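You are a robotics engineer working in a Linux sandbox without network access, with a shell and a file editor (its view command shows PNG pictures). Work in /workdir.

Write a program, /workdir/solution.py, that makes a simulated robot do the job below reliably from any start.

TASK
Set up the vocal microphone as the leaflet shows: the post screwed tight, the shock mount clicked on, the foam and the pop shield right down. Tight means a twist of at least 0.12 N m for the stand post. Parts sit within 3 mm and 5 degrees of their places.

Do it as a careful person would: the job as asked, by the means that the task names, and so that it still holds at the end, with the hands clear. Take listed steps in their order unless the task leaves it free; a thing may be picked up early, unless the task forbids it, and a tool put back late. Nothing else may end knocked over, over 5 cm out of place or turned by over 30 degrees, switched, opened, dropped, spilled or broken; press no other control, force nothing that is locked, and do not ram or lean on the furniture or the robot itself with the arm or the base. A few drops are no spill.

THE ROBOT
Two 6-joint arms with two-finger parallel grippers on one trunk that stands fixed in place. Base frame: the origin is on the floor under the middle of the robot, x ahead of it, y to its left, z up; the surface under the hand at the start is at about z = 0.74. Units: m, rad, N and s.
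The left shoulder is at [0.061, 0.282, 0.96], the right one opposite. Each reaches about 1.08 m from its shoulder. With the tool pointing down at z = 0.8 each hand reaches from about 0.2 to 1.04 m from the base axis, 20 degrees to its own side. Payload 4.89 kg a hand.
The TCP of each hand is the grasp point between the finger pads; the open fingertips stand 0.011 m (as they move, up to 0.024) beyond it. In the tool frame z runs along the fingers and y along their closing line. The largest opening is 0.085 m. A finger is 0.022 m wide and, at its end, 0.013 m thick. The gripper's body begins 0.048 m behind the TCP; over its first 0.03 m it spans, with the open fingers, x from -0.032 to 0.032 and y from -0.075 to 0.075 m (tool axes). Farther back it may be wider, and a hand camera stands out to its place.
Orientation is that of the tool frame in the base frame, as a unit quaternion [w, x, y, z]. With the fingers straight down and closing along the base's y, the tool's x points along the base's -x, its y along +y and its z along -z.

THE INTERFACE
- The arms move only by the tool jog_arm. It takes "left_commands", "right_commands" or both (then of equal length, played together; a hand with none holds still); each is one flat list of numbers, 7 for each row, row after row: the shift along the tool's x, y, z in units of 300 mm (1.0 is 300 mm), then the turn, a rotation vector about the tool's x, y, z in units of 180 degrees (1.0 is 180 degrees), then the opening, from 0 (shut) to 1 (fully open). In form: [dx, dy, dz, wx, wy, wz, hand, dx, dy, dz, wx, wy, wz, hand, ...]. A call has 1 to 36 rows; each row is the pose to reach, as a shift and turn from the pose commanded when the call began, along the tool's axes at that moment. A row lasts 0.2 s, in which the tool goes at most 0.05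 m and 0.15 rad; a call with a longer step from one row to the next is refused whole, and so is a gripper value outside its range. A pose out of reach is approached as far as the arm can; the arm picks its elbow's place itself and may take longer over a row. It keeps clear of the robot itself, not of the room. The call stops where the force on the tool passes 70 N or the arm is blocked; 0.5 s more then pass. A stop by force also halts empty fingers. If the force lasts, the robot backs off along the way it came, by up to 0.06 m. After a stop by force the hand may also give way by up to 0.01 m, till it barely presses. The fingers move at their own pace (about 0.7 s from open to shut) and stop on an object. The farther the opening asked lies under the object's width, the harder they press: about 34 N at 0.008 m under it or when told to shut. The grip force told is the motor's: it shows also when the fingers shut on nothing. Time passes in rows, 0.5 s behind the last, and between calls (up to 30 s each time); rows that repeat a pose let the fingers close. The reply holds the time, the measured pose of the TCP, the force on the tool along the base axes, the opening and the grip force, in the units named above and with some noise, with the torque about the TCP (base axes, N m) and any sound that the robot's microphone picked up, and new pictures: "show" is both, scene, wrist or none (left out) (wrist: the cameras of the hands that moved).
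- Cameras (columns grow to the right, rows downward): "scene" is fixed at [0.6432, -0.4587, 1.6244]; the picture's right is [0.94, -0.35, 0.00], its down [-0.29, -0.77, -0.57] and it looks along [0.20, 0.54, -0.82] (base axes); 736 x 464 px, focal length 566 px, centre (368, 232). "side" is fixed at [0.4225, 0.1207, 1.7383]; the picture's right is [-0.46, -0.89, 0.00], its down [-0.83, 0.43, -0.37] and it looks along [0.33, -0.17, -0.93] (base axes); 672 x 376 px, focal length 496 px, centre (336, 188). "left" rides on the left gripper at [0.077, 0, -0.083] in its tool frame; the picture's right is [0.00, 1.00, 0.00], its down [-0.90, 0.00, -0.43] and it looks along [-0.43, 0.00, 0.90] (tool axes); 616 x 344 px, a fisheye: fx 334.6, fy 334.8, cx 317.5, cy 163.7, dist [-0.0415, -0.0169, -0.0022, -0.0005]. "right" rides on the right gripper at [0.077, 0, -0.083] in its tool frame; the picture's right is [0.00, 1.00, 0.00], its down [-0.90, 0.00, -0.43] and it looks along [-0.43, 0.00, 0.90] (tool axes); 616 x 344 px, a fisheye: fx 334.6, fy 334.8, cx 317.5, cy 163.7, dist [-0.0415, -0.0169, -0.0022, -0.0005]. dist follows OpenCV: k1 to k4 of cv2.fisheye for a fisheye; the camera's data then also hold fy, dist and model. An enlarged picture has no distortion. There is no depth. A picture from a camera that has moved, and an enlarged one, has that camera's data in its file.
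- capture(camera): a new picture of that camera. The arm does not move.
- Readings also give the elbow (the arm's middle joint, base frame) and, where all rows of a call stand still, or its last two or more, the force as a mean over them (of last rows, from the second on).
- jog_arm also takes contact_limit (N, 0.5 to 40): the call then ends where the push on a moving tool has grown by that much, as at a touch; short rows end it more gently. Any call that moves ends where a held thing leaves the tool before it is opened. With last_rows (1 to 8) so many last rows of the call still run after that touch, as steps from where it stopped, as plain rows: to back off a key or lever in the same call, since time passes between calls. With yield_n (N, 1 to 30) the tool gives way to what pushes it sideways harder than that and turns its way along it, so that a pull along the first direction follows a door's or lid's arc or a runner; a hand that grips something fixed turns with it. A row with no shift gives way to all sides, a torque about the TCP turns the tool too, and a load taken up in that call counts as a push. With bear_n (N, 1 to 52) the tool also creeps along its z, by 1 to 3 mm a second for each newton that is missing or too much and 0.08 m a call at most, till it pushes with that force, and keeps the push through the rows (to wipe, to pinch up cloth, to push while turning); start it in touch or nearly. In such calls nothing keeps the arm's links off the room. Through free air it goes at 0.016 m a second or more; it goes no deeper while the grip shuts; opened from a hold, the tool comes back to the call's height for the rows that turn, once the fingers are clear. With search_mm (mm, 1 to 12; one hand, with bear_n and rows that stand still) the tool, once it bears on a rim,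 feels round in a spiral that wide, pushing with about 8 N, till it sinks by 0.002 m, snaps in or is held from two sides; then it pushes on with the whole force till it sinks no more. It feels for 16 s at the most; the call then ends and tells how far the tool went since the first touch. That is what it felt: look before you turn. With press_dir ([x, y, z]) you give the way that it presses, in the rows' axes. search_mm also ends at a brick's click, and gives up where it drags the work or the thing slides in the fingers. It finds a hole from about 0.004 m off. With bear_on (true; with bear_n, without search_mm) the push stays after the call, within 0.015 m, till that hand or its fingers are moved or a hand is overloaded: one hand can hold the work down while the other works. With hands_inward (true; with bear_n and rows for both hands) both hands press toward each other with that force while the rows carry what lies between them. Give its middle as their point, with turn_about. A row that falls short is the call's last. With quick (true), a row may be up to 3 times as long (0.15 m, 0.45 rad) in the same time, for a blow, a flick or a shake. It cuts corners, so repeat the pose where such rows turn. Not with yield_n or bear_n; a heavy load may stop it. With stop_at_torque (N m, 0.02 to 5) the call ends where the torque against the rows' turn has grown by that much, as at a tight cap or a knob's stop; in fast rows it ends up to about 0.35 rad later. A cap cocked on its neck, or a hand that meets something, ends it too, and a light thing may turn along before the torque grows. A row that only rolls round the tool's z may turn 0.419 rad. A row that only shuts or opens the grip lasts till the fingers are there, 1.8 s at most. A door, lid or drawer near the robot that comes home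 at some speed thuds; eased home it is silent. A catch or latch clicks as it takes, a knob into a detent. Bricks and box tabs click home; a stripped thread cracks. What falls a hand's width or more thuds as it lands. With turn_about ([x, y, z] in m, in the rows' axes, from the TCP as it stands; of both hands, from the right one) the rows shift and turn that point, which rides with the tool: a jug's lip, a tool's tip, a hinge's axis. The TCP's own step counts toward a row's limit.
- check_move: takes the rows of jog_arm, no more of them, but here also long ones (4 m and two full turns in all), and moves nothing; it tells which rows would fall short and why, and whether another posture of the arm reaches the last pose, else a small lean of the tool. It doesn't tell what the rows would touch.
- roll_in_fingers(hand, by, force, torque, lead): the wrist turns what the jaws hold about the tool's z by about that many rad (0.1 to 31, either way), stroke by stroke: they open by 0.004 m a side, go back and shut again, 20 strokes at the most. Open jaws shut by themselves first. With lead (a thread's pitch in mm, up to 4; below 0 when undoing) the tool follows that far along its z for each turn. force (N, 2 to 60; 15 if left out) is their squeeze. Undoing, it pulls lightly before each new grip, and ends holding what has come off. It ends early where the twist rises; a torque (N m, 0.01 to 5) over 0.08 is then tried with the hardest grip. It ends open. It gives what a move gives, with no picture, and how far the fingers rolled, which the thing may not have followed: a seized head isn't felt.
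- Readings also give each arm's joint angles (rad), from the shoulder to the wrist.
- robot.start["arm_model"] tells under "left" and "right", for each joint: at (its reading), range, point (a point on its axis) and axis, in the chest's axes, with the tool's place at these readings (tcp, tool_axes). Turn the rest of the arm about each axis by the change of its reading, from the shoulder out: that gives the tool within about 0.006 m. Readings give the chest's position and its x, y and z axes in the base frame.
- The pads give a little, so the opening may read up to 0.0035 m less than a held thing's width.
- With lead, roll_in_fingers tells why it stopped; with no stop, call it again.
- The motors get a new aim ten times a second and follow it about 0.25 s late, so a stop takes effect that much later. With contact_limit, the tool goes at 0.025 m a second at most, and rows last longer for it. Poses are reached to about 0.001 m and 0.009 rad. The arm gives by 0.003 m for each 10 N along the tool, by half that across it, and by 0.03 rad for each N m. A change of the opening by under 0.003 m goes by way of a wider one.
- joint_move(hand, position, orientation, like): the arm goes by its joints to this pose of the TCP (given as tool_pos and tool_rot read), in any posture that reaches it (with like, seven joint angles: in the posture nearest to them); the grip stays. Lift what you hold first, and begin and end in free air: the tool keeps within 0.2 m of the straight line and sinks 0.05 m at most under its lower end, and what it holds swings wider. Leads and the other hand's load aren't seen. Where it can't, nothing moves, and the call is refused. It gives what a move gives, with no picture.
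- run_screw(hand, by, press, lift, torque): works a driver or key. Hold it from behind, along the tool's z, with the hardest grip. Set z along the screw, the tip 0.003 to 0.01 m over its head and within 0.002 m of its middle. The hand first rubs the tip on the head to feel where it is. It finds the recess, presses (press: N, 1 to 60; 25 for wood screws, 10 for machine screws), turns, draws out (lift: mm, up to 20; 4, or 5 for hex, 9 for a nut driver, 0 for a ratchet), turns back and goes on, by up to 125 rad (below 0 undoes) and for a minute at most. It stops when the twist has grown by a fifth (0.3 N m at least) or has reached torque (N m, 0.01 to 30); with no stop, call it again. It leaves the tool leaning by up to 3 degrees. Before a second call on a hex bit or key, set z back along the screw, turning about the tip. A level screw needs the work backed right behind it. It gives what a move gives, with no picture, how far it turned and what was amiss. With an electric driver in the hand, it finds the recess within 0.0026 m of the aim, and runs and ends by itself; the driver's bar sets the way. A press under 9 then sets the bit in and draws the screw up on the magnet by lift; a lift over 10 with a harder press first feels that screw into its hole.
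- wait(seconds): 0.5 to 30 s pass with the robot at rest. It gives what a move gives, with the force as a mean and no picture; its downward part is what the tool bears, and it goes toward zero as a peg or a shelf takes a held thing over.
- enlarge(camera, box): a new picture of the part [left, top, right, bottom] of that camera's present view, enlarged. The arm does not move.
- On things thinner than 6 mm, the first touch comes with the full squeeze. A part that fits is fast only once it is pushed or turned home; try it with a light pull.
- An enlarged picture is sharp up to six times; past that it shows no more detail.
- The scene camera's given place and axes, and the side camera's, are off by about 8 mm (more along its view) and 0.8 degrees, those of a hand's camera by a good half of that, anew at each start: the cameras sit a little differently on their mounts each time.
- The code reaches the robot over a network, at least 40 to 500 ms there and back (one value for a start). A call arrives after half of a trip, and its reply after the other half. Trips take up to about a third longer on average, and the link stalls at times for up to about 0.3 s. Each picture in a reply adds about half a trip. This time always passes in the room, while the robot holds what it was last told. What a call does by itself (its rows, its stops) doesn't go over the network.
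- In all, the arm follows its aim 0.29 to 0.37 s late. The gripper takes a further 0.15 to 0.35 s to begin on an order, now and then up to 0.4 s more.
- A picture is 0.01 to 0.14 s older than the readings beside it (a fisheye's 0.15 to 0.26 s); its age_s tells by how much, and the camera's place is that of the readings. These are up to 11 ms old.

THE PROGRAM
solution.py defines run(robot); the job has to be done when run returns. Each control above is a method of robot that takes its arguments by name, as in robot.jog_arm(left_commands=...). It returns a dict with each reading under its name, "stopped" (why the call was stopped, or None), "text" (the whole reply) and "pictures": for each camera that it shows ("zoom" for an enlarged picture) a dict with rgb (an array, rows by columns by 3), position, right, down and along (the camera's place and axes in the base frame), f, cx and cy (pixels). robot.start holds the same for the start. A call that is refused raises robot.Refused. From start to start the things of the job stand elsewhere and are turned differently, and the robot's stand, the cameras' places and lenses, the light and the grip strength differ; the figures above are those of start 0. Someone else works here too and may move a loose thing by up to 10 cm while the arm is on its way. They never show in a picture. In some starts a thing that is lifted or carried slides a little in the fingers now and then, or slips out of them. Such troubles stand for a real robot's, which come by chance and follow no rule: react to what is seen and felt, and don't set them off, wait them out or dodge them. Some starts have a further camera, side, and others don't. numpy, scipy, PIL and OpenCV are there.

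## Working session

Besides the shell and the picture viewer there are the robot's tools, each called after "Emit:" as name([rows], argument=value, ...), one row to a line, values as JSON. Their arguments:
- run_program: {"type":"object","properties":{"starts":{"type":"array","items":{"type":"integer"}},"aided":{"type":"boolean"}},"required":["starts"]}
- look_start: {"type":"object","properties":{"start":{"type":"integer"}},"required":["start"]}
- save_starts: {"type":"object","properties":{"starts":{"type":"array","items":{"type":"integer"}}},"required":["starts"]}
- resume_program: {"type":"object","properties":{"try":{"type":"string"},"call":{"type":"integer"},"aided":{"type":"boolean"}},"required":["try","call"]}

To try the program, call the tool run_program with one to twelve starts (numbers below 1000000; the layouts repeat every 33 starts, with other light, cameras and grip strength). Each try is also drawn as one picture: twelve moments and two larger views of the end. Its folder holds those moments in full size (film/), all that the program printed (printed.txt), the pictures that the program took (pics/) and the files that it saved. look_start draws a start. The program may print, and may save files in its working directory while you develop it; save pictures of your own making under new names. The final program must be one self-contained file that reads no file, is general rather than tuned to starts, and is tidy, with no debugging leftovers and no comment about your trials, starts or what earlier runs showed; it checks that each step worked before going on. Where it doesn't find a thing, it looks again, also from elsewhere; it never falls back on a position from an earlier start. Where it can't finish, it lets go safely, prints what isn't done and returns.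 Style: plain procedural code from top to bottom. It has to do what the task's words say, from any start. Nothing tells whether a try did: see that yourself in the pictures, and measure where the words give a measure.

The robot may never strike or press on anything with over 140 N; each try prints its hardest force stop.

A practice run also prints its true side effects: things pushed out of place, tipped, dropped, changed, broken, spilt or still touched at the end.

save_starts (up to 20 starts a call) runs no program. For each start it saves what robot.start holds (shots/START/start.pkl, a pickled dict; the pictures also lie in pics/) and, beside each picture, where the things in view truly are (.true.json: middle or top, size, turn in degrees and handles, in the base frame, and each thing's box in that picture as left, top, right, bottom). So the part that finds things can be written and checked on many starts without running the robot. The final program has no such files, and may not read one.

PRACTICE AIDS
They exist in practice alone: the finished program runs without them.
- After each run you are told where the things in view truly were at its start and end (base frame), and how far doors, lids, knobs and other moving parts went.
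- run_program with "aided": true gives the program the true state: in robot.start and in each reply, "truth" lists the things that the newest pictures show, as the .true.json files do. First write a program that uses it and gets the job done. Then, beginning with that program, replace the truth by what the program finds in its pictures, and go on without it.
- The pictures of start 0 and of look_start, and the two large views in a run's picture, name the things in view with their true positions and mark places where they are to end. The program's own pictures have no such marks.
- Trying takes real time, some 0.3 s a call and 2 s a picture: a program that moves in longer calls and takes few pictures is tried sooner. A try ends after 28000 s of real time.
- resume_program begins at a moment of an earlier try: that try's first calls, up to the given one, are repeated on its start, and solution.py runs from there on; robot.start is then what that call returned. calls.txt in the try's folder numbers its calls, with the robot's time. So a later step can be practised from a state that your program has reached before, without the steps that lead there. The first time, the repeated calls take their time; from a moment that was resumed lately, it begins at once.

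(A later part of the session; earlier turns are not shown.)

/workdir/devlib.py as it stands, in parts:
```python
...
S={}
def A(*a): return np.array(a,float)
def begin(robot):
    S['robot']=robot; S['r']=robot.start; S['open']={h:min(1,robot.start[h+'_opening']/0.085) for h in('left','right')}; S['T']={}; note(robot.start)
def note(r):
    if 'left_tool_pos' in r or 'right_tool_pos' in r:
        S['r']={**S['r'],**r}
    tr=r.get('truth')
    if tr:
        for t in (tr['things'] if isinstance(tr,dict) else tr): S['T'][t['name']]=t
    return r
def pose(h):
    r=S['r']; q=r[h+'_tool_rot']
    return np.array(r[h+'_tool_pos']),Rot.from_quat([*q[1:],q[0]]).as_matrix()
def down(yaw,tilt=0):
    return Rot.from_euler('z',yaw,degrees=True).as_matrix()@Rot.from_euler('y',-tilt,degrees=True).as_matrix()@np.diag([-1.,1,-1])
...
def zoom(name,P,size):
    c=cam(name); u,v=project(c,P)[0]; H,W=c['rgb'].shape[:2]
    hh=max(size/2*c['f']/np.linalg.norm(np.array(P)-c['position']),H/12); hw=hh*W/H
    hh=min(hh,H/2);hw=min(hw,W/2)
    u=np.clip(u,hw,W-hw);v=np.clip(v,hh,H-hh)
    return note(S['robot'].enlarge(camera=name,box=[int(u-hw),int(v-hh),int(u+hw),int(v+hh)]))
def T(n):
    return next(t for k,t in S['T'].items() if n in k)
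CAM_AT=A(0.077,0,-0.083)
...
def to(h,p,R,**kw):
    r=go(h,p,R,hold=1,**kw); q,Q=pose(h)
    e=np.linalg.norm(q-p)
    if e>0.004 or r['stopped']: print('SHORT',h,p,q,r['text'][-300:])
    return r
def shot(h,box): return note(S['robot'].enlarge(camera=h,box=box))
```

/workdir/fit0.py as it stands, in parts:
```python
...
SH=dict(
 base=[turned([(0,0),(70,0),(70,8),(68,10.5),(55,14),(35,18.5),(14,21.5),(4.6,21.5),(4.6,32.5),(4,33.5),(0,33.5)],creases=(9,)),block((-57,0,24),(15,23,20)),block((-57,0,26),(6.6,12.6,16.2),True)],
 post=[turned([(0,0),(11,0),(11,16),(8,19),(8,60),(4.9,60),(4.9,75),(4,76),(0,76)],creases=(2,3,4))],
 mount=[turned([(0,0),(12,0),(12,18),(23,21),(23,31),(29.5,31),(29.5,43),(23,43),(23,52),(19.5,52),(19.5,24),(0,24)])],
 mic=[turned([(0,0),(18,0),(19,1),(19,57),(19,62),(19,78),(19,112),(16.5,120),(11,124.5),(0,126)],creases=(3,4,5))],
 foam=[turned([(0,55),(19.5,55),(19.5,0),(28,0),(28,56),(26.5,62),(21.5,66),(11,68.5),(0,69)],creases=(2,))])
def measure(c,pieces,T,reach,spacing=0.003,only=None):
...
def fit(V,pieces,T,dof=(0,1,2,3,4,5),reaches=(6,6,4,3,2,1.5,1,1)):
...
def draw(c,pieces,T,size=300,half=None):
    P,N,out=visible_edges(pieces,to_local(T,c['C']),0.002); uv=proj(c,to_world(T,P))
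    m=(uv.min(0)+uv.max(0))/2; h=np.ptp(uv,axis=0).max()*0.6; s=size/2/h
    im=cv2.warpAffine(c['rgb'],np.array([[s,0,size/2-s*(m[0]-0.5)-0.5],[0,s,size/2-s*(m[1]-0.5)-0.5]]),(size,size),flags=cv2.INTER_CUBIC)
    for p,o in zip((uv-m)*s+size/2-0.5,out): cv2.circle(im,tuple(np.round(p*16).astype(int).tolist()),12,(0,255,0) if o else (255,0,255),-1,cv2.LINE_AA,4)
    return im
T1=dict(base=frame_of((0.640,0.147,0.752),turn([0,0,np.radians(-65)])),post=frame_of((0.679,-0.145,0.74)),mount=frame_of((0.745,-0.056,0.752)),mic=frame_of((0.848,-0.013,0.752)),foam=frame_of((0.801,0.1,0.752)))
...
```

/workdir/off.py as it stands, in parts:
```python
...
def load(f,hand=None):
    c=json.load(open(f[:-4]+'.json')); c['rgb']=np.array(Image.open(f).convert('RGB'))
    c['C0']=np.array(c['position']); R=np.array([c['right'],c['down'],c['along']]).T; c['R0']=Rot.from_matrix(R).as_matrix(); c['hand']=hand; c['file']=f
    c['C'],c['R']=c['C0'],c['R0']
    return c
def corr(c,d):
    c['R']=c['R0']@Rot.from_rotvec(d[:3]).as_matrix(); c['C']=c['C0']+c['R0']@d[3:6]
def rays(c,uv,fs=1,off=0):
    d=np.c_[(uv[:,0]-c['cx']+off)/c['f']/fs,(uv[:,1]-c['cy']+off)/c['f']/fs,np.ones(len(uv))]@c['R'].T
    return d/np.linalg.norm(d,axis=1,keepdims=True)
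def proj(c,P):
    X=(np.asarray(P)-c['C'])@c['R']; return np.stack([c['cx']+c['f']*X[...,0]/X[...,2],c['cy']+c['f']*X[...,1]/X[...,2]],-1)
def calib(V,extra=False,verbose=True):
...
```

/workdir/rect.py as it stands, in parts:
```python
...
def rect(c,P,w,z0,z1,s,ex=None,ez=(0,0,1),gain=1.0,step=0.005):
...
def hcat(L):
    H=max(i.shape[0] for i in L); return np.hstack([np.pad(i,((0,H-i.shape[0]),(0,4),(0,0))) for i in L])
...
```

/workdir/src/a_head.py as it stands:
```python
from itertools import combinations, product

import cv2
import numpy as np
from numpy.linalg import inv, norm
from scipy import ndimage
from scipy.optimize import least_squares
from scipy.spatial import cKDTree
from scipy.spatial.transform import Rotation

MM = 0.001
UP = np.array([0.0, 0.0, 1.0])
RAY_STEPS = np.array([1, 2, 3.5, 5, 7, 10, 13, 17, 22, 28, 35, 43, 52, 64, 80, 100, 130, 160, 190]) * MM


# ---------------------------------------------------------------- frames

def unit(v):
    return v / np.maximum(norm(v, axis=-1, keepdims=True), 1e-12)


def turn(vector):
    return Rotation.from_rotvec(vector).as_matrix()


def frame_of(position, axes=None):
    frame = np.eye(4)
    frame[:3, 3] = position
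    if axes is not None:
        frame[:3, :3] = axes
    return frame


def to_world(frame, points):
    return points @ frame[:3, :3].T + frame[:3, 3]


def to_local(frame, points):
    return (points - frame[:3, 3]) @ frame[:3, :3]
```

```bash
cd /workdir; cat > t.py <<'E'
from fit0 import *
fs=sorted(glob.glob('runs/007_start1/pics/*zoom.png'))
V=[load(f,'right' if i<5 else 'left') for i,f in enumerate(fs[:10])]
x=np.load('cal7.npy').copy()
names=['base','mount','foam','post','mic']; T={n:T1[n].copy() for n in names}
for reach in(5,5,4,3,3,2,2,1.5,1.5,1.5):
    reach*=MM; n=12+3*len(names); H=np.eye(n)*1e-6; g=np.zeros(n); E=[]
    for c in V:
        o=0 if c['hand']=='left' else 6; corr(c,x[o:o+6])
        for k,nm in enumerate(names):
            P,N,t,s,out=measure(c,SH[nm],T[nm],reach)
            J=np.zeros((len(P),n)); J[:,12+3*k:15+3*k]=N; J[:,o:o+3]=-np.cross(P-c['C'],N)@c['R']; J[:,o+3:o+6]=-N@c['R']
            w=np.minimum(s,15)/15/(1+(t/reach*3)**2); H+=J.T@(J*w[:,None]); g+=J.T@(w*t); E+=list(t)
    d=np.linalg.solve(H,g); x+=d[:12]
    for k,nm in enumerate(names): T[nm][:3,3]+=d[12+3*k:15+3*k]
print(np.median(np.abs(E))*1000,x*1000,np.sqrt(np.diag(inv(H)))[:12]*0.3)
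for nm in names: print(nm,(T[nm]-T1[nm])[:3,3]*1000)
for c in V:
    print(c['hand'],*[np.round((fit([c],SH[n],T[n],dof=(0,1),reaches=(4,3,2,1.5,1))-T[n])[:2,3]*1000,1) for n in('base','mount','foam')])
Image.fromarray(np.vstack([np.hstack([draw(V[i],SH[n],T[n],280) for i in(0,2,3,5,6,8)]) for n in('base','post','foam')])).save('v/a.png')
E
python3 t.py
```

```text
0.5151456188873562 [13.9355 -8.4463  0.7256  2.4863  8.5173  0.3308  4.5696  4.0384 -6.8211 -5.7151 -0.1666 -5.6197] [0.3065 0.2812 0.1419 0.1365 0.1433 0.0607 0.2426 0.275  0.1192 0.1304 0.1215 0.056 ]
base [ 1.063  -0.1071  1.8495]
mount [ 1.1894 -0.3297  0.4139]
foam [ 1.9514 -0.0621 -0.7413]
post [ 0.9244 -0.6232  1.2094]
mic [ 1.505  -0.3624 -0.3594]
right [-0.3  0.6] [0.1 0.2] [0.4 1.2]
right [ 0.8 -0.2] [ 0.6 -0.3] [0.4 0.1]
right [-0.6 -1. ] [ 0.  -0.4] [-0.3 -0.3]
right [0.2 1.1] [0.4 0.8] [0.1 0.7]
right [ 0.5 -0.3] [ 0.1 -0.4] [ 0.1 -0.5]
left [-0.4 -0.2] [-0.6  0. ] [-0.1 -0.5]
left [-1.5 -2.3] [-1.6 -0.3] [-2. -3.]
left [-0.1  0.1] [-0.2 -0.7] [ 0.5 -0.3]
left [-1.6  1.8] [-1.7  1. ] [-2.4  1.7]
left [-0.3  0.1] [-0.2  0.6] [-0.9  0.2]
```

View /workdir/v/a.png

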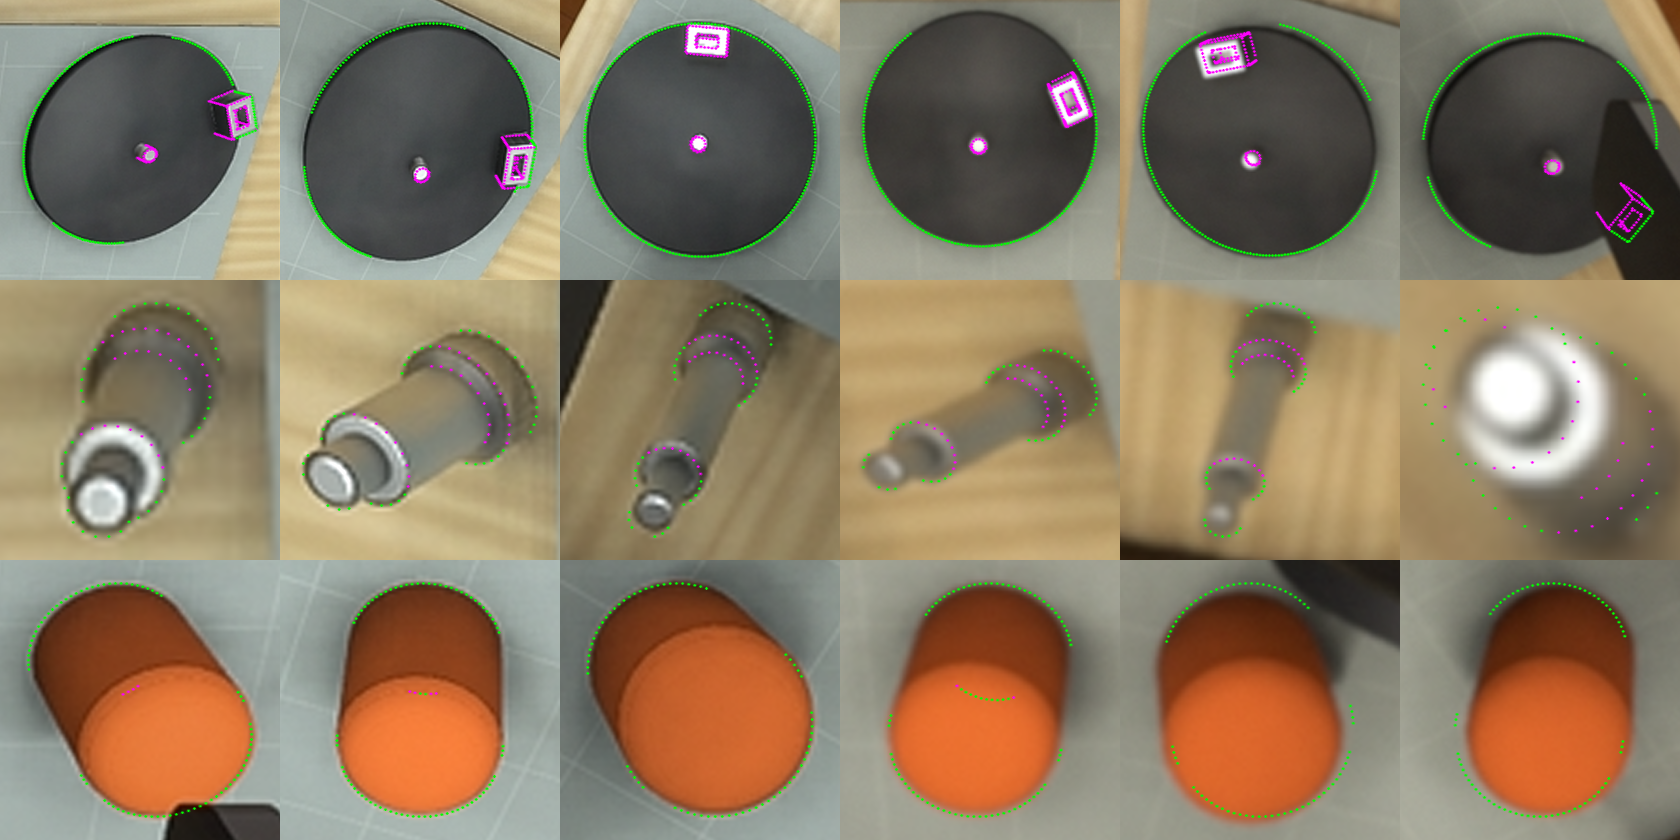

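```bash
cd /workdir; cat > solution.py <<'E'
import sys; sys.path.insert(0,'/workdir')
from devlib import *
def park(h):
    s=1 if h=='left' else -1
    to(h,A(0.45,0.45*s,1.12),down(0))
def run(robot):
    begin(robot)
    park('right'); h='left'
    p=A(0.66,0.1,1.10); R=down(0,10)
    def pic(tag):
        r=shot(h,[208,50,408,250]); c=r['pictures']['zoom']; print(tag,r['time_s'],c['position'],c['along'],c['right'],c['age_s'],r[h+'_joint angles'])
    to(h,p,R); pic('a'); pic('a'); robot.wait(seconds=2); pic('a2'); robot.wait(seconds=5); pic('a5')
    for d,RR in(((0,0.15,0),down(0,10)),((0,-0.15,0),down(0,10)),((0,0,0),down(70,10)),((0,0,0),down(-70,10)),((-0.1,0,0),down(0,40)),((0,0,0),down(0,-20)),((0,0,0.1),down(0,10)),((0,0,-0.05),down(0,10))):
        to(h,p+d,RR); to(h,p,R); pic('b'); robot.wait(seconds=2); pic('b2')
E
cat > t.py <<'E'
from off import *
import sys
V=[load(f) for f in sorted(glob.glob(sys.argv[1]+'/pics/*zoom.png'))]
a=V[3]; ga=cv2.cvtColor(a['rgb'],cv2.COLOR_RGB2GRAY)
m=np.zeros_like(ga); m[:430]=1; m[:,150:450]=1
pa=cv2.goodFeaturesToTrack(ga,300,0.02,8,mask=m)
r=rays(a,pa[:,0]+0.5); P=a['C']+r*((0.78-a['C'][2])/r[:,2])[:,None]
for b in V:
    pb,st,_=cv2.calcOpticalFlowPyrLK(ga,cv2.cvtColor(b['rgb'],cv2.COLOR_RGB2GRAY),pa,None)
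    e=(pb[:,0]+0.5-proj(b,P)); u=pa[:,0]-308
    J=np.zeros((len(u),2,3)); J[:,0,0]=J[:,1,1]=1; J[:,0,2]=-u[:,1]/a['f']; J[:,1,2]=u[:,0]/a['f']
    s=least_squares(lambda x:(J@x-e).ravel(),np.zeros(3),loss='cauchy',f_scale=0.3).x
    print('image shift',np.median(pb[:,0]-pa[:,0],0).round(2),'unexplained mrad',(s/a['f']*1000).round(2))
E
```

```text
(no output)
```

Emit:
run_program(starts=[1])

```text
start 1: the program crashed; ended at 5 s after 3 calls; force stops 0; side effects: none; picture: runs/008_start1/film.png
truly, at the start (base frame, m): round stand base middle [0.64, 0.147, 0.769], turned -65.0 degrees; vocal microphone middle [0.848, -0.013, 0.814], turned -92.0 degrees; foam windscreen middle [0.801, 0.1, 0.786], turned 135.0 degrees; pop shield middle [0.8, 0.201, 0.864], turned -90.0 degrees; stand post middle [0.679, -0.145, 0.778], turned -165.0 degrees; shock mount middle [0.745, -0.056, 0.778], turned -152.0 degrees; synthesiser tuning knob middle [0.725, -0.287, 0.803], turned to -0.0 degrees (shut -135.0, open 135.0); microphone work board middle [0.74, 0.055, 0.757], turned -90.0 degrees; synthesiser speed knob middle [0.725, -0.359, 0.803], turned to -0.0 degrees (shut -135.0, open 135.0); desk synthesiser middle [0.673, -0.395, 0.769], turned -90.0 degrees; synthesiser brightness knob middle [0.725, -0.431, 0.803], turned to -0.0 degrees (shut -135.0, open 135.0)
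truly, at the end (base frame, m): round stand base middle [0.64, 0.147, 0.769], turned -65.0 degrees; vocal microphone middle [0.848, -0.013, 0.814], turned -92.0 degrees; foam windscreen middle [0.801, 0.1, 0.786], turned 135.0 degrees; pop shield middle [0.8, 0.201, 0.864], turned -90.0 degrees; stand post middle [0.679, -0.145, 0.778], turned -165.0 degrees; shock mount middle [0.745, -0.056, 0.778], turned -152.0 degrees; microphone work board middle [0.74, 0.055, 0.757], turned -90.0 degrees; desk synthesiser middle [0.673, -0.395, 0.769], turned -90.0 degrees; synthesiser brightness knob middle [0.725, -0.431, 0.803], turned to -0.0 degrees (shut -135.0, open 135.0); synthesiser loudness knob middle [0.725, -0.503, 0.803], turned to -0.0 degrees (shut -135.0, open 135.0); synthesiser speed knob middle [0.725, -0.359, 0.803], turned to -0.0 degrees (shut -135.0, open 135.0)
truly, parts that move: synthesiser tuning knob turns from -135 (shut) to 135 (open) degrees: -0 at the start, -0 to -0 on the way, -0 at the end; synthesiser speed knob turns from -135 (shut) to 135 (open) degrees: -0 at the start, -0 to -0 on the way, -0 at the end; synthesiser brightness knob turns from -135 (shut) to 135 (open) degrees: -0 at the start, -0 to -0 on the way, -0 at the end; synthesiser loudness knob turns from -135 (shut) to 135 (open) degrees: -0 at the start, -0 to -0 on the way, -0 at the end
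Traceback (most recent call last):
  File "solution.py", line 12, in run
    to(h,p,R); pic('a'); pic('a'); robot.wait(seconds=2); pic('a2'); robot.wait(seconds=5); pic('a5')
               ~~~^^^^^
  File "solution.py", line 11, in pic
    r=shot(h,[208,50,408,250]); c=r['pictures']['zoom']; print(tag,r['time_s'],c['position'],c['along'],c['right'],c['age_s'],r[h+'_joint angles'])
                                                                   ~^^^^^^^^^^
KeyError: 'time_s'
```

```bash
cd /workdir; d=$(ls -d runs/* | tail -1); echo $d; python3 t.py $d
```

```text
runs/008_start1Traceback (most recent call last):
  File "/workdir/t.py", line 4, in <module>
    a=V[3]; ga=cv2.cvtColor(a['rgb'],cv2.COLOR_RGB2GRAY)
      ~^^^
IndexError: list index out of range
```

```bash
cd /workdir; sed -i "s/print(tag,r\['time_s'\],c\['position'\],c\['along'\],c\['right'\],c\['age_s'\],r\[h+'_joint angles'\])/open('log.txt','a').write(str((tag,c['position'],c['along'],c['right'],c['age_s']))+'\\\\n')/" solution.py; sed -n 11p solution.py
```

```text
        r=shot(h,[208,50,408,250]); c=r['pictures']['zoom']; open('log.txt','a').write(str((tag,c['position'],c['along'],c['right'],c['age_s']))+'\n')
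```

Emit:
run_program(starts=[1], aided=true)

```text
start 1: the program ran to its end; ended at 71 s after 48 calls; force stops 0; side effects: none; picture: runs/009_start1/film.png
truly, at the start (base frame, m): round stand base middle [0.64, 0.147, 0.769], turned -65.0 degrees; vocal microphone middle [0.848, -0.013, 0.814], turned -92.0 degrees; foam windscreen middle [0.801, 0.1, 0.786], turned 135.0 degrees; pop shield middle [0.8, 0.201, 0.864], turned -90.0 degrees; stand post middle [0.679, -0.145, 0.778], turned -165.0 degrees; shock mount middle [0.745, -0.056, 0.778], turned -152.0 degrees; synthesiser tuning knob middle [0.725, -0.287, 0.803], turned to -0.0 degrees (shut -135.0, open 135.0); microphone work board middle [0.74, 0.055, 0.757], turned -90.0 degrees; synthesiser speed knob middle [0.725, -0.359, 0.803], turned to -0.0 degrees (shut -135.0, open 135.0); desk synthesiser middle [0.673, -0.395, 0.769], turned -90.0 degrees; synthesiser brightness knob middle [0.725, -0.431, 0.803], turned to -0.0 degrees (shut -135.0, open 135.0)
truly, at the end (base frame, m): round stand base middle [0.64, 0.147, 0.769], turned -65.0 degrees; vocal microphone middle [0.848, -0.013, 0.814], turned -92.0 degrees; foam windscreen middle [0.801, 0.1, 0.786], turned 135.0 degrees; pop shield middle [0.8, 0.201, 0.864], turned -90.0 degrees; stand post middle [0.679, -0.145, 0.778], turned -165.0 degrees; shock mount middle [0.745, -0.056, 0.778], turned -152.0 degrees; microphone work board middle [0.74, 0.055, 0.757], turned -90.0 degrees; desk synthesiser middle [0.673, -0.395, 0.769], turned -90.0 degrees; synthesiser brightness knob middle [0.725, -0.431, 0.803], turned to -0.0 degrees (shut -135.0, open 135.0); synthesiser loudness knob middle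 [0.725, -0.503, 0.803], turned to -0.0 degrees (shut -135.0, open 135.0); synthesiser speed knob middle [0.725, -0.359, 0.803], turned to -0.0 degrees (shut -135.0, open 135.0); synthesiser tuning knob middle [0.725, -0.287, 0.803], turned to -0.0 degrees (shut -135.0, open 135.0)
truly, parts that move: synthesiser tuning knob turns from -135 (shut) to 135 (open) degrees: -0 at the start, -0 to -0 on the way, -0 at the end; synthesiser speed knob turns from -135 (shut) to 135 (open) degrees: -0 at the start, -0 to -0 on the way, -0 at the end; synthesiser brightness knob turns from -135 (shut) to 135 (open) degrees: -0 at the start, -0 to -0 on the way, -0 at the end; synthesiser loudness knob turns from -135 (shut) to 135 (open) degrees: -0 at the start, -0 to -0 on the way, -0 at the end
```

```bash
cd /workdir; d=$(ls -d runs/* | tail -1); echo $d; ls $d; python3 t.py $d; cat $d/log.txt | sed 's/array//g' | head -8
```

```text
runs/009_start1
calls.txt
film
film.png
log.txt
pics
printed.txt
solution.py
image shift [-0.47  0.28] unexplained mrad [ 0.22  0.26 -0.14]
image shift [-0.43  0.  ] unexplained mrad [-0.15  0.14  0.1 ]
image shift [ 0.02 -0.11] unexplained mrad [-0.07 -0.11 -0.01]
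image shift [0. 0.] unexplained mrad [-0.  0. -0.]
image shift [ 3.25 -5.18] unexplained mrad [-0.2   0.05 -0.73]
image shift [ 4.03 -5.27] unexplained mrad [ 0.37 -0.33  0.27]
image shift [1.41 3.89] unexplained mrad [ 0.15 -0.33  0.46]
image shift [1.61 4.45] unexplained mrad [0.28 0.05 0.26]
image shift [-0.54 -0.78] unexplained mrad [ 1.11  0.08 -0.47]
image shift [-1.11 -0.24] unexplained mrad [0.61 0.46 0.18]
image shift [ 6.63 -1.24] unexplained mrad [-0.14  0.18  0.95]
image shift [ 7.23 -1.39] unexplained mrad [ 0.12  0.36 -0.14]
image shift [ 2.22 -1.55] unexplained mrad [0.37 1.28 0.15]
image shift [ 2.45 -2.47] unexplained mrad [0.82 0.56 0.73]
image shift [-0.49  1.05] unexplained mrad [-0.45  0.03  0.79]
image shift [-0.73  0.68] unexplained mrad [-0.66 -0.14  0.15]
image shift [ 4.77 -6.12] unexplained mrad [ 0.17  0.48 -0.09]
image shift [ 4.75 -6.29] unexplained mrad [-0.02  0.36 -0.15]
image shift [ 3.98 -4.  ] unexplained mrad [ 0.41  0.03 -0.31]
image shift [ 3.8  -3.34] unexplained mrad [ 0.28  0.56 -0.28]
('a', ([0.5687, 0.1005, 1.17  ]), ([ 0.5768,  0.0006, -0.8168]), ([-0.0023,  1.    , -0.0009]), 0.191)
('a', ([0.5686, 0.1004, 1.1701]), ([ 0.5769,  0.0004, -0.8168]), ([-0.0024,  1.    , -0.0013]), 0.189)
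('a2', ([0.5686, 0.1003, 1.1701]), ([ 0.5768,  0.0002, -0.8168]), ([-0.0023,  1.    , -0.0014]), 0.183)
('a5', ([0.5686, 0.1003, 1.1701]), ([ 0.5768,  0.0003, -0.8168]), ([-0.0023,  1.    , -0.0013]), 0.181)
('b', ([0.5692, 0.0986, 1.1686]), ([ 0.582 , -0.0003, -0.8131]), ([-0.002 ,  1.    , -0.0019]), 0.179)
('b2', ([0.5692, 0.0985, 1.1685]), ([ 0.5819, -0.0006, -0.8132]), ([-0.0021,  1.    , -0.0023]), 0.186)
('b', ([0.5684, 0.0993, 1.168 ]), ([ 0.5756,  0.0004, -0.8178]), ([-0.0029,  1.    , -0.0017]), 0.184)
('b2', ([0.5683, 0.0991, 1.168 ]), ([ 0.5756,  0.0007, -0.8178]), ([-0.003 ,  1.    , -0.0013]), 0.181)
```

```bash
cd /workdir; cat > kin.py <<'E'
from off import *
from numpy.linalg import norm
a=np.radians(25.55); MOUNT=np.array([[0,1,0],[-np.cos(a),0,-np.sin(a)],[-np.sin(a),0,np.cos(a)]]).T
def axes(c):
    R=c['R0']@MOUNT.T; p=c['C0']-R@[0.077,0,-0.083]; s=1 if c['hand']=='right' else -1
    B=np.array([0.06,-0.42*s,0.96]); W=p-0.242*R[:,2]; d=W[:2]-B[:2]; pan=np.arctan2(d[1],d[0])-s*np.arcsin(0.127/norm(d))
    u=np.array([np.cos(pan),np.sin(pan),0]); n=np.array([-u[1],u[0],0]); a=np.cross(R[:,2],n); a/=norm(a)
    W1=W-0.1*a-0.127*s*n; v=W1-B; D=norm(v); al=np.arccos((0.425**2+D*D-0.392**2)/(2*0.425*D))
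    E=B+0.425*Rot.from_rotvec(-n*al).apply(v/D)
    return [(B,np.array([0,0,1.])),(B,n),(E,n),(W1,n),(W,a)]
def corr2(c,d,q):
    if 'ax' not in c: c['ax']=axes(c)
    w=sum(a*k for (p,a),k in zip(c['ax'],q)); t=sum(np.cross(a,c['C0']-p)*k for (p,a),k in zip(c['ax'],q))
    c['R']=Rot.from_rotvec(w).as_matrix()@c['R0']@Rot.from_rotvec(d[:3]).as_matrix(); c['C']=c['C0']+t+c['R0']@d[3:6]
def epi(M):
    o=[]
    for a,b,ua,ub in M:
        ra,rb=rays(a,ua,off=0.5),rays(b,ub,off=0.5); t=b['C']-a['C']; na,nb=np.cross(t,ra),np.cross(t,rb)
        o.append((na*rb).sum(1)/np.sqrt((na**2).sum(1)+(nb**2).sum(1))*400)
    return np.concatenate(o)
if __name__=='__main__':
    fs=sorted(glob.glob('runs/007_start1/pics/*zoom.png'))
    V=[load(f,'right' if i<5 else 'left') for i,f in enumerate(fs[:10])]
    x0,M=calib(V)
    def res(x):
        for c in V:
            k=0 if c['hand']=='left' else 1; corr2(c,x[6*k:6*k+6],x[12+5*k:17+5*k])
        return np.r_[epi(M),x/0.02]
    x=np.r_[x0,np.zeros(10)]
    for sc in(1,0.4): x=least_squares(res,x,loss='cauchy',f_scale=sc,x_scale=0.01).x
    e=res(x); print('joint',np.median(abs(e)),(abs(e)<1).mean(),'\n',x[:12]*1000,'\n',x[12:]*1000)
    def res(x):
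        for k,c in enumerate(V): corr(c,x[6*k:6*k+6])
        return np.r_[epi(M),x/0.02]
    x=np.concatenate([x0[:6] if c['hand']=='left' else x0[6:] for c in V])
    for sc in(1,0.4): x=least_squares(res,x,loss='cauchy',f_scale=sc,x_scale=0.01).x
    e=res(x); print('free',np.median(abs(e)),(abs(e)<1).mean(),'\n',x.reshape(-1,6)*1000)
E
python3 kin.py
```

```text
43 2253 0.4258312649909367 0.6995117620949844 
 [ 6.49   -5.1827  1.0208  0.7934  4.0952 -0.5339  5.0648 -0.9062 -5.1413 -2.5823 -0.7186 -4.4442] 
 sd [0.287  0.2884 0.2854 0.1637 0.1658 0.1312 0.3913 0.2839 0.2777 0.1591 0.2161 0.1615]/workdir/kin.py:8: RuntimeWarning: invalid value encountered in arccos
  W1=W-0.1*a-0.127*s*n; v=W1-B; D=norm(v); al=np.arccos((0.425**2+D*D-0.392**2)/(2*0.425*D))
Traceback (most recent call last):
  File "/workdir/kin.py", line 30, in <module>
    for sc in(1,0.4): x=least_squares(res,x,loss='cauchy',f_scale=sc,x_scale=0.01).x
                        ~~~~~~~~~~~~~^^^^^^^^^^^^^^^^^^^^^^^^^^^^^^^^^^^^^^^^^^^^^
ValueError: Residuals are not finite in the initial point.
```

```bash
cd /workdir; sed -i 's|al=np.arccos((0.425\*\*2+D\*D-0.392\*\*2)/(2\*0.425\*D))|al=np.arccos(min(1,(0.425**2+D*D-0.392**2)/(2*0.425*D)))|' kin.py; python3 kin.py; head -24 runs/007_start1/printed.txt | grep -v '^386' | sed 's/np.float64//g' | cut -c1-200
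```

```text
43 2253 0.4258312649909367 0.6995117620949844 
 [ 6.49   -5.1827  1.0208  0.7934  4.0952 -0.5339  5.0648 -0.9062 -5.1413 -2.5823 -0.7186 -4.4442] 
 sd [0.287  0.2884 0.2854 0.1637 0.1658 0.1312 0.3913 0.2839 0.2777 0.1591 0.2161 0.1615]
joint 0.2994560188755599 0.7308882015024304 
 [ 6.7277 -6.7002 -0.9872  1.2979  2.647  -0.4895  4.6799  0.5852 -5.0242 -4.1131 -0.1489 -3.8363] 
 [ 1.3556 -4.7141  1.6006  1.6675  1.6315  4.9802 -4.5357 -0.5434  4.643  -1.7425]
free 0.24883976711592035 0.7388092133854846 
 [[ 1.0674  3.0861 -5.374  -2.7503 -2.4334 -1.7001]
 [ 1.511  -1.4    -8.0998 -1.1679  0.6366 -0.7474]
 [-0.8698 -0.8193 -4.8635 -1.665  -2.6607 -2.5369]
 [ 2.9526  4.2596 -5.5519 -5.4286 -1.4038 -2.0213]
 [ 0.2451  4.665  -6.3925 -3.973  -3.79   -3.0135]
 [ 1.9398 -3.8548  3.1797  1.745   2.7369  2.9887]
 [ 7.7503 -4.8104  4.089   2.9472  2.0864  1.0449]
 [ 3.7885 -3.387   3.86    2.3812  1.5612  2.4954]
 [ 0.144  -9.8614  1.1752  1.4375  3.3846  2.5569]
 [ 0.9616 -5.1795  2.9908  2.3994  2.5266  1.8235]]
v t 3.8 p [ 0.6192 -0.0798  1.1196] z [ 0.  0. -1.] F [-1.2, 0.3, 1.0] T [-0.02, 0.0, -0.03] o 0.0854 0.1 stop None []
{'reach': (0.6753767840095056), 'sing': (0.9999999999999999), 'w1z': (1.362), 'roll': (0.3505663096010464)} [0.34, 0.358, 0.0, 1.204, 1.562, 1.571, 0.34]
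v t 7.2 p [ 0.72   -0.1304  1.12  ] z [-0.0012  0.0016 -1.    ] F [0.9, 0.6, -0.9] T [-0.01, 0.02, 0.0] o 0.0854 0.0 stop None []
{'reach': (0.730239362537617), 'sing': (0.9999999999999999), 'w1z': (1.362), 'roll': (-1.0720902760392546)} [0.225, 0.539, 0.0, 0.935, 1.473, 1.569, -1.082]
v t 9.9 p [0.6194 0.0599 1.1199] z [ 0.3235  0.1158 -0.9391] F [-0.2, 0.4, -0.4] T [0.02, 0.02, 0.0] o 0.0854 0.0 stop None []
{'reach': (0.6575426454847372), 'sing': (0.9974494316339608), 'w1z': (1.3138711440059885), 'roll': (0.19789647064354954)} [0.55, 0.391, 0.0, 1.281, 2.018, 1.641, 0.183]
v t 13.5 p [0.681  0.1193 1.0997] z [-0.1329  0.2257 -0.9651] F [0.1, 0.5, 1.0] T [0.02, 0.0, 0.0] o 0.0854 0.0 stop None []
{'reach': (0.7962643950440161), 'sing': (0.9659805446941068), 'w1z': (1.3348184168923296), 'roll': (1.52966074634256)} [0.473, 0.86, 0.0, 0.459, 1.304, 1.306, 1.52]
v t 15.6 p [0.7147 0.0394 1.099 ] z [-0.1999  0.1024 -0.9744] F [0.0, -0.6, -0.6] T [0.02, 0.02, 0.01] o 0.0854 0.1 stop None []
SHORT right [ 0.74 -0.01  1.1 ] [0.7147 0.0394 1.099 ] h, approached as far as the arm can: row 6 (row 6: joint 3 at its end (1 is at the shoulder); short by 0.008 m and 0.052 rad)
right joints allow a turn about the tool's z of: [2.269, -3.84]
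chest position: [0.0001, -0.0001, 0.96]
chest axes: [[1.0, 0.0, -0.0002], [0.0, 1.0, 0.0], [0.0002, 0.0, 1.0]]
{'reach': (0.8303973415280572), 'sing': (0.9973237465803548), 'w1z': (1.3562272277815361), 'roll': (0.352118691824418)} [0.391, 1.016, 0.0, 0.119, 0.986, 1.398, 0.789]
v t 22.5 p [0.6189 0.16   1.1208] z [ 0.  0. -1.] F [-0.8, -0.3, 0.3] T [-0.02, 0.04, -0.03] o 0.0854 0.1 stop None []
{'reach': (0.6448509818802186), 'sing': (1.0), 'w1z': (1.362), 'roll': (-0.2274946610534077)} [0.216, 0.262, 0.0, 1.328, 1.59, 1.571, 0.216]
v t 25.8 p [0.7209 0.2097 1.1194] z [ 0.0032 -0.0024 -1.    ] F [0.1, 0.1, 0.2] T [0.02, -0.01, -0.01] o 0.0854 0.0 stop None []
{'reach': (0.7064013752853668), 'sing': (0.9999999999999999), 'w1z': (1.362), 'roll': (1.185353600670393)} [0.112, 0.459, 0.0, 1.061, 1.524, 1.567, -1.196]
```

```bash
cd /workdir; cat > t.py <<'E'
from rect import *
x=np.load('cal7.npy')
def L(run,n,h):
    c=load(f'runs/{run}/pics/{n:03d}_zoom.png'); corr(c,x[:6] if h=='l' else x[6:]); return c
o=[]
for r,n,h in(('007_start1',13,'r'),('007_start1',27,'l')):
    im=rect(L(r,n,h),(0.74,0.055,0.752),0.2,-0.2,0.2,2000,ex=np.array([0,-1.,0]),ez=(1,0,0),step=0.2)
    g=cv2.cvtColor(im,cv2.COLOR_RGB2GRAY).astype(np.float32); d=cv2.GaussianBlur(g,(0,0),1.2)-cv2.medianBlur(g.astype(np.uint8),21)
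    o.append(np.repeat(np.clip(128+d*12,0,255).astype(np.uint8)[...,None],3,2))
    dd=np.clip(d,-4,6)
    from scipy.signal import find_peaks
    for ax in(0,1):
        p=dd.mean(ax); k=find_peaks(p,height=1,distance=20)[0]; print(200-k/2,p[k].round(1))
Image.fromarray(hcat(o)).save('v/a.png')
E
python3 t.py
```

```text
[ 198.5  150.5  100.    50.5    0.5  -49.5  -99.5 -149.5 -177.5] [2.2 2.5 2.9 1.7 4.9 4.  2.9 4.2 1.4]
[ 195.5  184.5  174.   151.   101.5   51.5    1.5  -48.5  -99.  -148.5 -181.5 -196.5] [1.2 1.8 1.6 4.1 3.  2.5 3.7 3.2 2.6 3.4 1.  3.2]
[ 193.5  100.     0.   -50.  -100.5 -150.5] [1.1 1.1 5.4 1.9 1.8 1.4]
[ 150.5  100.    50.     0.   -50.  -100.5 -150.5 -197.5] [1.3 1.  1.4 5.3 1.4 1.4 2.1 1.9]
```

View /workdir/v/a.png

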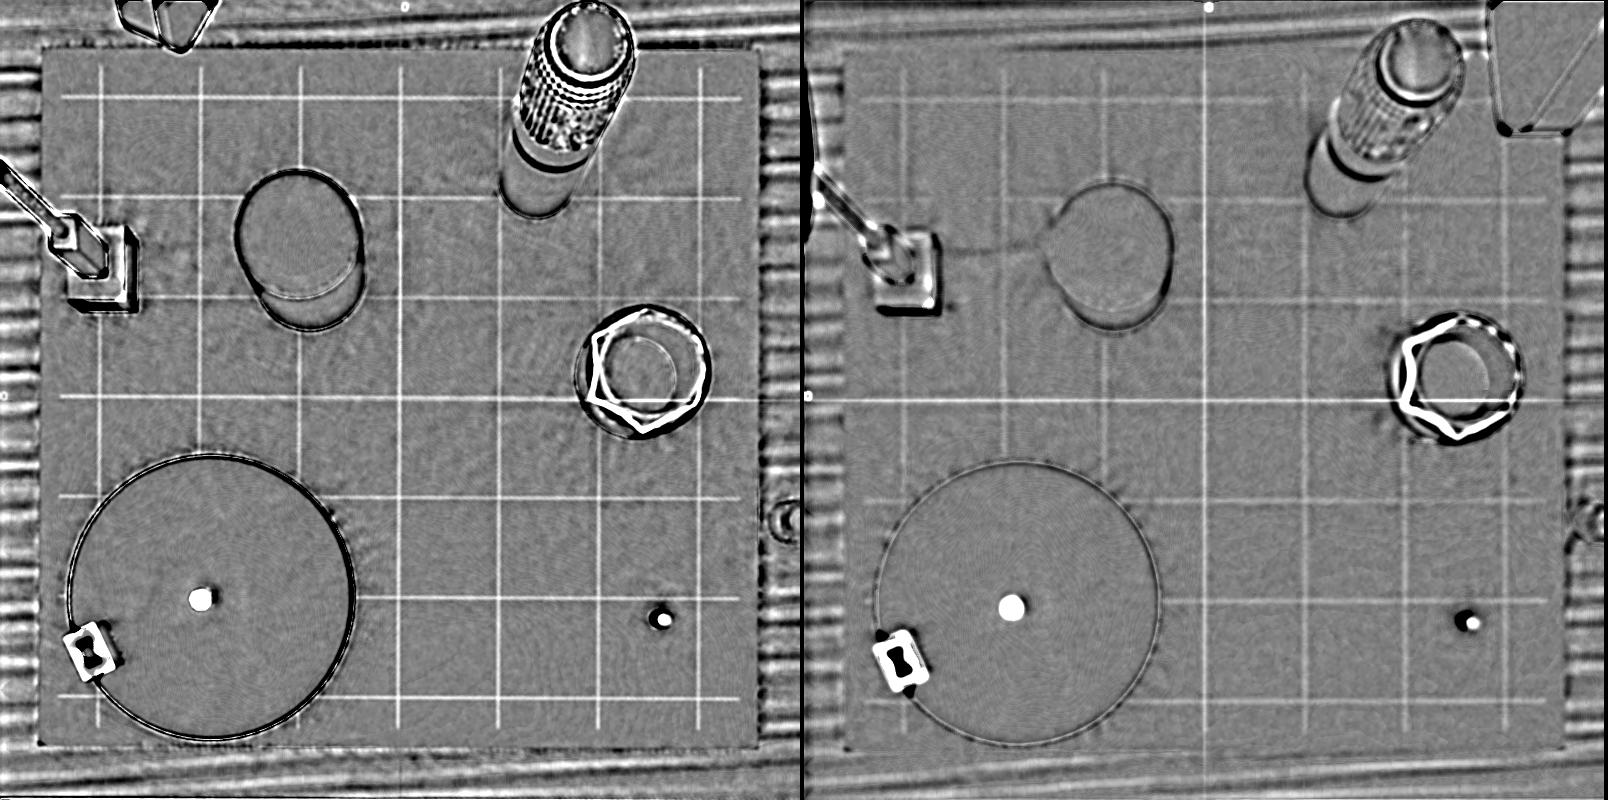

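```bash
cd /workdir; cat > src/c_arm.py <<'E'
# ---------------------------------------------------------------- arm kinematics

SIDE = dict(left=1, right=-1)
UPPER_ARM, FOREARM, WRIST_SIDE, WRIST_STEP, WRIST_TO_TCP = 0.425, 0.3922, 0.1333, 0.0997, 0.2417
JOINT_LOW = np.array([-1.6, -0.9, 0.3, -0.9, 0.45, -2.9])
JOINT_HIGH = np.array([1.6, 1.7, 2.6, 4.5, 2.7, 2.9])


def shoulder_of(hand):
    return np.array([0.06, 0.42 * SIDE[hand], 0.96])


def joints_for(hand, tool):
    """Pan, lift, elbow, wrist pitch, wrist yaw and roll for a tool pose, elbow up;
    an elbow angle of zero means out of reach."""
    x, y, z = tool[:3, :3].T
    wrist = tool[:3, 3] - WRIST_TO_TCP * z - shoulder_of(hand)
    pan = np.arctan2(wrist[1], wrist[0]) + SIDE[hand] * np.arcsin(min(1, WRIST_SIDE / norm(wrist[:2])))
    out, across = np.array([np.cos(pan), np.sin(pan), 0]), np.array([-np.sin(pan), np.cos(pan), 0])
    step = unit(np.cross(z, across))
    wrist = wrist - WRIST_STEP * step
    span = np.hypot(wrist @ out, wrist[2])
    elbow = np.arccos(np.clip((span ** 2 - UPPER_ARM ** 2 - FOREARM ** 2) / (2 * UPPER_ARM * FOREARM), -1, 1))
    lift = np.arctan2(wrist @ out, wrist[2]) - np.arctan2(FOREARM * np.sin(elbow), UPPER_ARM + FOREARM * np.cos(elbow))
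    pitch = np.arctan2(step[2], step @ out) + lift + elbow
    return np.array([pan, lift, elbow, pitch, np.arccos(np.clip(z @ across, -1, 1)), np.arctan2(step @ y, -step @ x)])


def arm_chain(hand, joints):
    """The tool pose, and a point on and the direction of each joint's axis."""
    pan, lift, elbow, pitch, yaw, roll = joints
    out, across = np.array([np.cos(pan), np.sin(pan), 0]), np.array([-np.sin(pan), np.cos(pan), 0])
    shoulder = shoulder_of(hand)
    bend = shoulder + UPPER_ARM * (np.sin(lift) * out + np.cos(lift) * UP)
    end = bend + FOREARM * (np.sin(lift + elbow) * out + np.cos(lift + elbow) * UP)
    step = np.cos(pitch - lift - elbow) * out + np.sin(pitch - lift - elbow) * UP
    wrist = end - SIDE[hand] * WRIST_SIDE * across + WRIST_STEP * step
    z = np.cos(yaw) * across + np.sin(yaw) * np.cross(across, step)
    x = -np.cos(roll) * step - np.sin(roll) * np.cross(step, z)
    tool = frame_of(wrist + WRIST_TO_TCP * z, np.c_[x, np.cross(z, x), z])
    return tool, np.array([shoulder, shoulder, bend, end, wrist, wrist]), np.array([UP, across, across, across, step, z])


def reachable(joints):
    return bool(np.all((joints > JOINT_LOW) & (joints < JOINT_HIGH)))
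E
cat >> devlib.py <<'E'
exec(open('/workdir/src/a_head.py').read()); exec(open('/workdir/src/c_arm.py').read())
def tool(h): return frame_of(*pose(h))
def jto(h,T,o=None,hold=1):
    if o is not None: S['open'][h]=o
    q0,q1=joints_for(h,tool(h)),joints_for(h,T); n=1
    while True:
        P=[arm_chain(h,q0+(q1-q0)*k/n)[0] for k in range(n+1)]
        if all(norm((b-a)[:3,3])<0.042 and Rot.from_matrix(a[:3,:3].T@b[:3,:3]).magnitude()<0.13 for a,b in zip(P,P[1:])): break
        n+=1
    P=P[1:]+[P[-1]]*hold
    for k in range(0,len(P),20):
        I=inv(tool(h)); rows=[]
        for X in P[k:k+20]:
            D=I@X; rows+=[*(D[:3,3]/0.3),*(Rot.from_matrix(D[:3,:3]).as_rotvec()/np.pi),S['open'][h]]
        r=note(S['robot'].jog_arm(**{h+'_commands':[float(v) for v in rows]}))
    if norm((tool(h)-T)[:3,3])>0.004 or r['stopped']: print('SHORT',h,r['text'][-500:])
    return r
E
cat > solution.py <<'E'
import sys; sys.path.insert(0,'/workdir')
from devlib import *
def park(h):
    jto(h,frame_of(A(0.42,0.5*SIDE[h],1.15),down(0)))
def run(robot):
    begin(robot); rng=np.random.default_rng(1)
    park('left'); c=A(*T('stand base')['centre'])*0.5+A(*T('vocal')['centre'])*0.5; c[2]=0.752
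    for h in('right','left'):
        L=[]
        while len(L)<16:
            R=Rot.from_rotvec([*rng.normal(0,0.35,2),0]).as_matrix()@down(rng.uniform(-180,180))
            v=R@A(-np.sin(0.25),0,np.cos(0.25)); C=c-v*rng.uniform(0.36,0.46); X=frame_of(C-R@CAM_AT,R); q=joints_for(h,X)
            if reachable(q) and X[2,3]>1.05 and R[2,2]<-0.75 and C[2]>1.07 and X[0,3]<0.85: L.append((q[5],X))
        for _,X in sorted(L,key=lambda t:t[0]):
            r=jto(h,X); shot(h,[158,0,458,200]); open('log.txt','a').write(str((h,joints_for(h,tool(h)).round(3).tolist(),r[h+'_joint angles']))+'\n')
        park(h)
E
```

```text
(no output)
```

Emit:
run_program(starts=[1,17], aided=true)

```text
start 1: the program crashed; ended at 3 s after 2 calls; force stops 0; side effects: none; picture: runs/010_start1/film.png
truly, at the start (base frame, m): round stand base middle [0.64, 0.147, 0.769], turned -65.0 degrees; vocal microphone middle [0.848, -0.013, 0.814], turned -92.0 degrees; foam windscreen middle [0.801, 0.1, 0.786], turned 135.0 degrees; pop shield middle [0.8, 0.201, 0.864], turned -90.0 degrees; stand post middle [0.679, -0.145, 0.778], turned -165.0 degrees; shock mount middle [0.745, -0.056, 0.778], turned -152.0 degrees; synthesiser tuning knob middle [0.725, -0.287, 0.803], turned to -0.0 degrees (shut -135.0, open 135.0); microphone work board middle [0.74, 0.055, 0.757], turned -90.0 degrees; synthesiser speed knob middle [0.725, -0.359, 0.803], turned to -0.0 degrees (shut -135.0, open 135.0); desk synthesiser middle [0.673, -0.395, 0.769], turned -90.0 degrees; synthesiser brightness knob middle [0.725, -0.431, 0.803], turned to -0.0 degrees (shut -135.0, open 135.0)
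truly, at the end (base frame, m): round stand base middle [0.64, 0.147, 0.769], turned -65.0 degrees; vocal microphone middle [0.848, -0.013, 0.814], turned -92.0 degrees; foam windscreen middle [0.801, 0.1, 0.786], turned 135.0 degrees; pop shield middle [0.8, 0.201, 0.864], turned -90.0 degrees; stand post middle [0.679, -0.145, 0.778], turned -165.0 degrees; shock mount middle [0.745, -0.056, 0.778], turned -152.0 degrees; synthesiser tuning knob middle [0.725, -0.287, 0.803], turned to -0.0 degrees (shut -135.0, open 135.0); synthesiser speed knob middle [0.725, -0.359, 0.803], turned to -0.0 degrees (shut -135.0, open 135.0); desk synthesiser middle [0.673, -0.395, 0.769], turned -90.0 degrees; microphone work board middle [0.74, 0.055, 0.757], turned -90.0 degrees; synthesiser brightness knob middle [0.725, -0.431, 0.803], turned to -0.0 degrees (shut -135.0, open 135.0)
truly, parts that move: synthesiser tuning knob turns from -135 (shut) to 135 (open) degrees: -0 at the start, -0 to -0 on the way, -0 at the end; synthesiser speed knob turns from -135 (shut) to 135 (open) degrees: -0 at the start, -0 to -0 on the way, -0 at the end; synthesiser brightness knob turns from -135 (shut) to 135 (open) degrees: -0 at the start, -0 to -0 on the way, -0 at the end
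Traceback (most recent call last):
  File "solution.py", line 15, in run
    r=jto(h,X); shot(h,[158,0,458,200]); open('log.txt','a').write(str((h,joints_for(h,tool(h)).round(3).tolist(),r[h+'_joint angles']))+'\n')
  File "/workdir/devlib.py", line 104, in jto
    r=note(S['robot'].jog_arm(**{h+'_commands':[float(v) for v in rows]}))
           ~~~~~~~~~~~~~~~~~~^^^^^^^^^^^^^^^^^^^^^^^^^^^^^^^^^^^^^^^^^^^^
Refused: row 1 steps farther than a row can; nothing moved

start 17: the program crashed; ended at 4 s after 2 calls; force stops 0; side effects: none; picture: runs/010_start17/film.png
truly, at the start (base frame, m): round stand base middle [0.709, 0.054, 0.769], turned 95.0 degrees; vocal microphone middle [0.883, -0.028, 0.814], turned 6.0 degrees; foam windscreen middle [0.893, 0.113, 0.786], turned 35.0 degrees; pop shield middle [0.8, 0.201, 0.864], turned -90.0 degrees; stand post middle [0.619, -0.161, 0.778], turned 165.0 degrees; shock mount middle [0.69, -0.145, 0.766], turned 125.0 degrees; synthesiser tuning knob middle [0.725, -0.287, 0.803], turned to -0.0 degrees (shut -135.0, open 135.0); synthesiser speed knob middle [0.725, -0.359, 0.803], turned to -0.0 degrees (shut -135.0, open 135.0); microphone work board middle [0.74, 0.055, 0.757], turned -90.0 degrees; desk synthesiser middle [0.673, -0.395, 0.769], turned -90.0 degrees; synthesiser brightness knob middle [0.725, -0.431, 0.803], turned to -0.0 degrees (shut -135.0, open 135.0); blue patch plug middle [0.826, -0.203, 0.746], turned -90.0 degrees; blue patch plug middle [0.826, -0.237, 0.746], turned -90.0 degrees; purple patch plug middle [0.826, -0.273, 0.746], turned -90.0 degrees; synthesiser loudness knob middle [0.725, -0.503, 0.803], turned to -0.0 degrees (shut -135.0, open 135.0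); purple patch plug middle [0.826, -0.307, 0.746], turned -90.0 degrees
truly, at the end (base frame, m): round stand base middle [0.709, 0.054, 0.769], turned 95.0 degrees; vocal microphone middle [0.883, -0.028, 0.814], turned 6.0 degrees; foam windscreen middle [0.893, 0.113, 0.786], turned 35.0 degrees; pop shield middle [0.8, 0.201, 0.864], turned -90.0 degrees; stand post middle [0.619, -0.161, 0.778], turned 165.0 degrees; shock mount middle [0.69, -0.145, 0.766], turned 125.0 degrees; synthesiser tuning knob middle [0.725, -0.287, 0.803], turned to -0.0 degrees (shut -135.0, open 135.0); synthesiser speed knob middle [0.725, -0.359, 0.803], turned to -0.0 degrees (shut -135.0, open 135.0); desk synthesiser middle [0.673, -0.395, 0.769], turned -90.0 degrees; synthesiser brightness knob middle [0.725, -0.431, 0.803], turned to -0.0 degrees (shut -135.0, open 135.0); blue patch plug middle [0.826, -0.203, 0.746], turned -90.0 degrees; blue patch plug middle [0.826, -0.237, 0.746], turned -90.0 degrees; purple patch plug middle [0.826, -0.273, 0.746], turned -90.0 degrees; synthesiser loudness knob middle [0.725, -0.503, 0.803], turned to -0.0 degrees (shut -135.0, open 135.0); purple patch plug middle [0.826, -0.307, 0.746], turned -90.0 degrees; yellow patch plug middle [0.826, -0.343, 0.746], turned -90.0 degrees
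truly, parts that move: synthesiser tuning knob turns from -135 (shut) to 135 (open) degrees: -0 at the start, -0 to -0 on the way, -0 at the end; synthesiser speed knob turns from -135 (shut) to 135 (open) degrees: -0 at the start, -0 to -0 on the way, -0 at the end; synthesiser brightness knob turns from -135 (shut) to 135 (open) degrees: -0 at the start, -0 to -0 on the way, -0 at the end; synthesiser loudness knob turns from -135 (shut) to 135 (open) degrees: -0 at the start, -0 to -0 on the way, -0 at the end
Traceback (most recent call last):
  File "solution.py", line 15, in run
    r=jto(h,X); shot(h,[158,0,458,200]); open('log.txt','a').write(str((h,joints_for(h,tool(h)).round(3).tolist(),r[h+'_joint angles']))+'\n')
  File "/workdir/devlib.py", line 104, in jto
    r=note(S['robot'].jog_arm(**{h+'_commands':[float(v) for v in rows]}))
           ~~~~~~~~~~~~~~~~~~^^^^^^^^^^^^^^^^^^^^^^^^^^^^^^^^^^^^^^^^^^^^
Refused: row 1 steps farther than a row can; nothing moved
```

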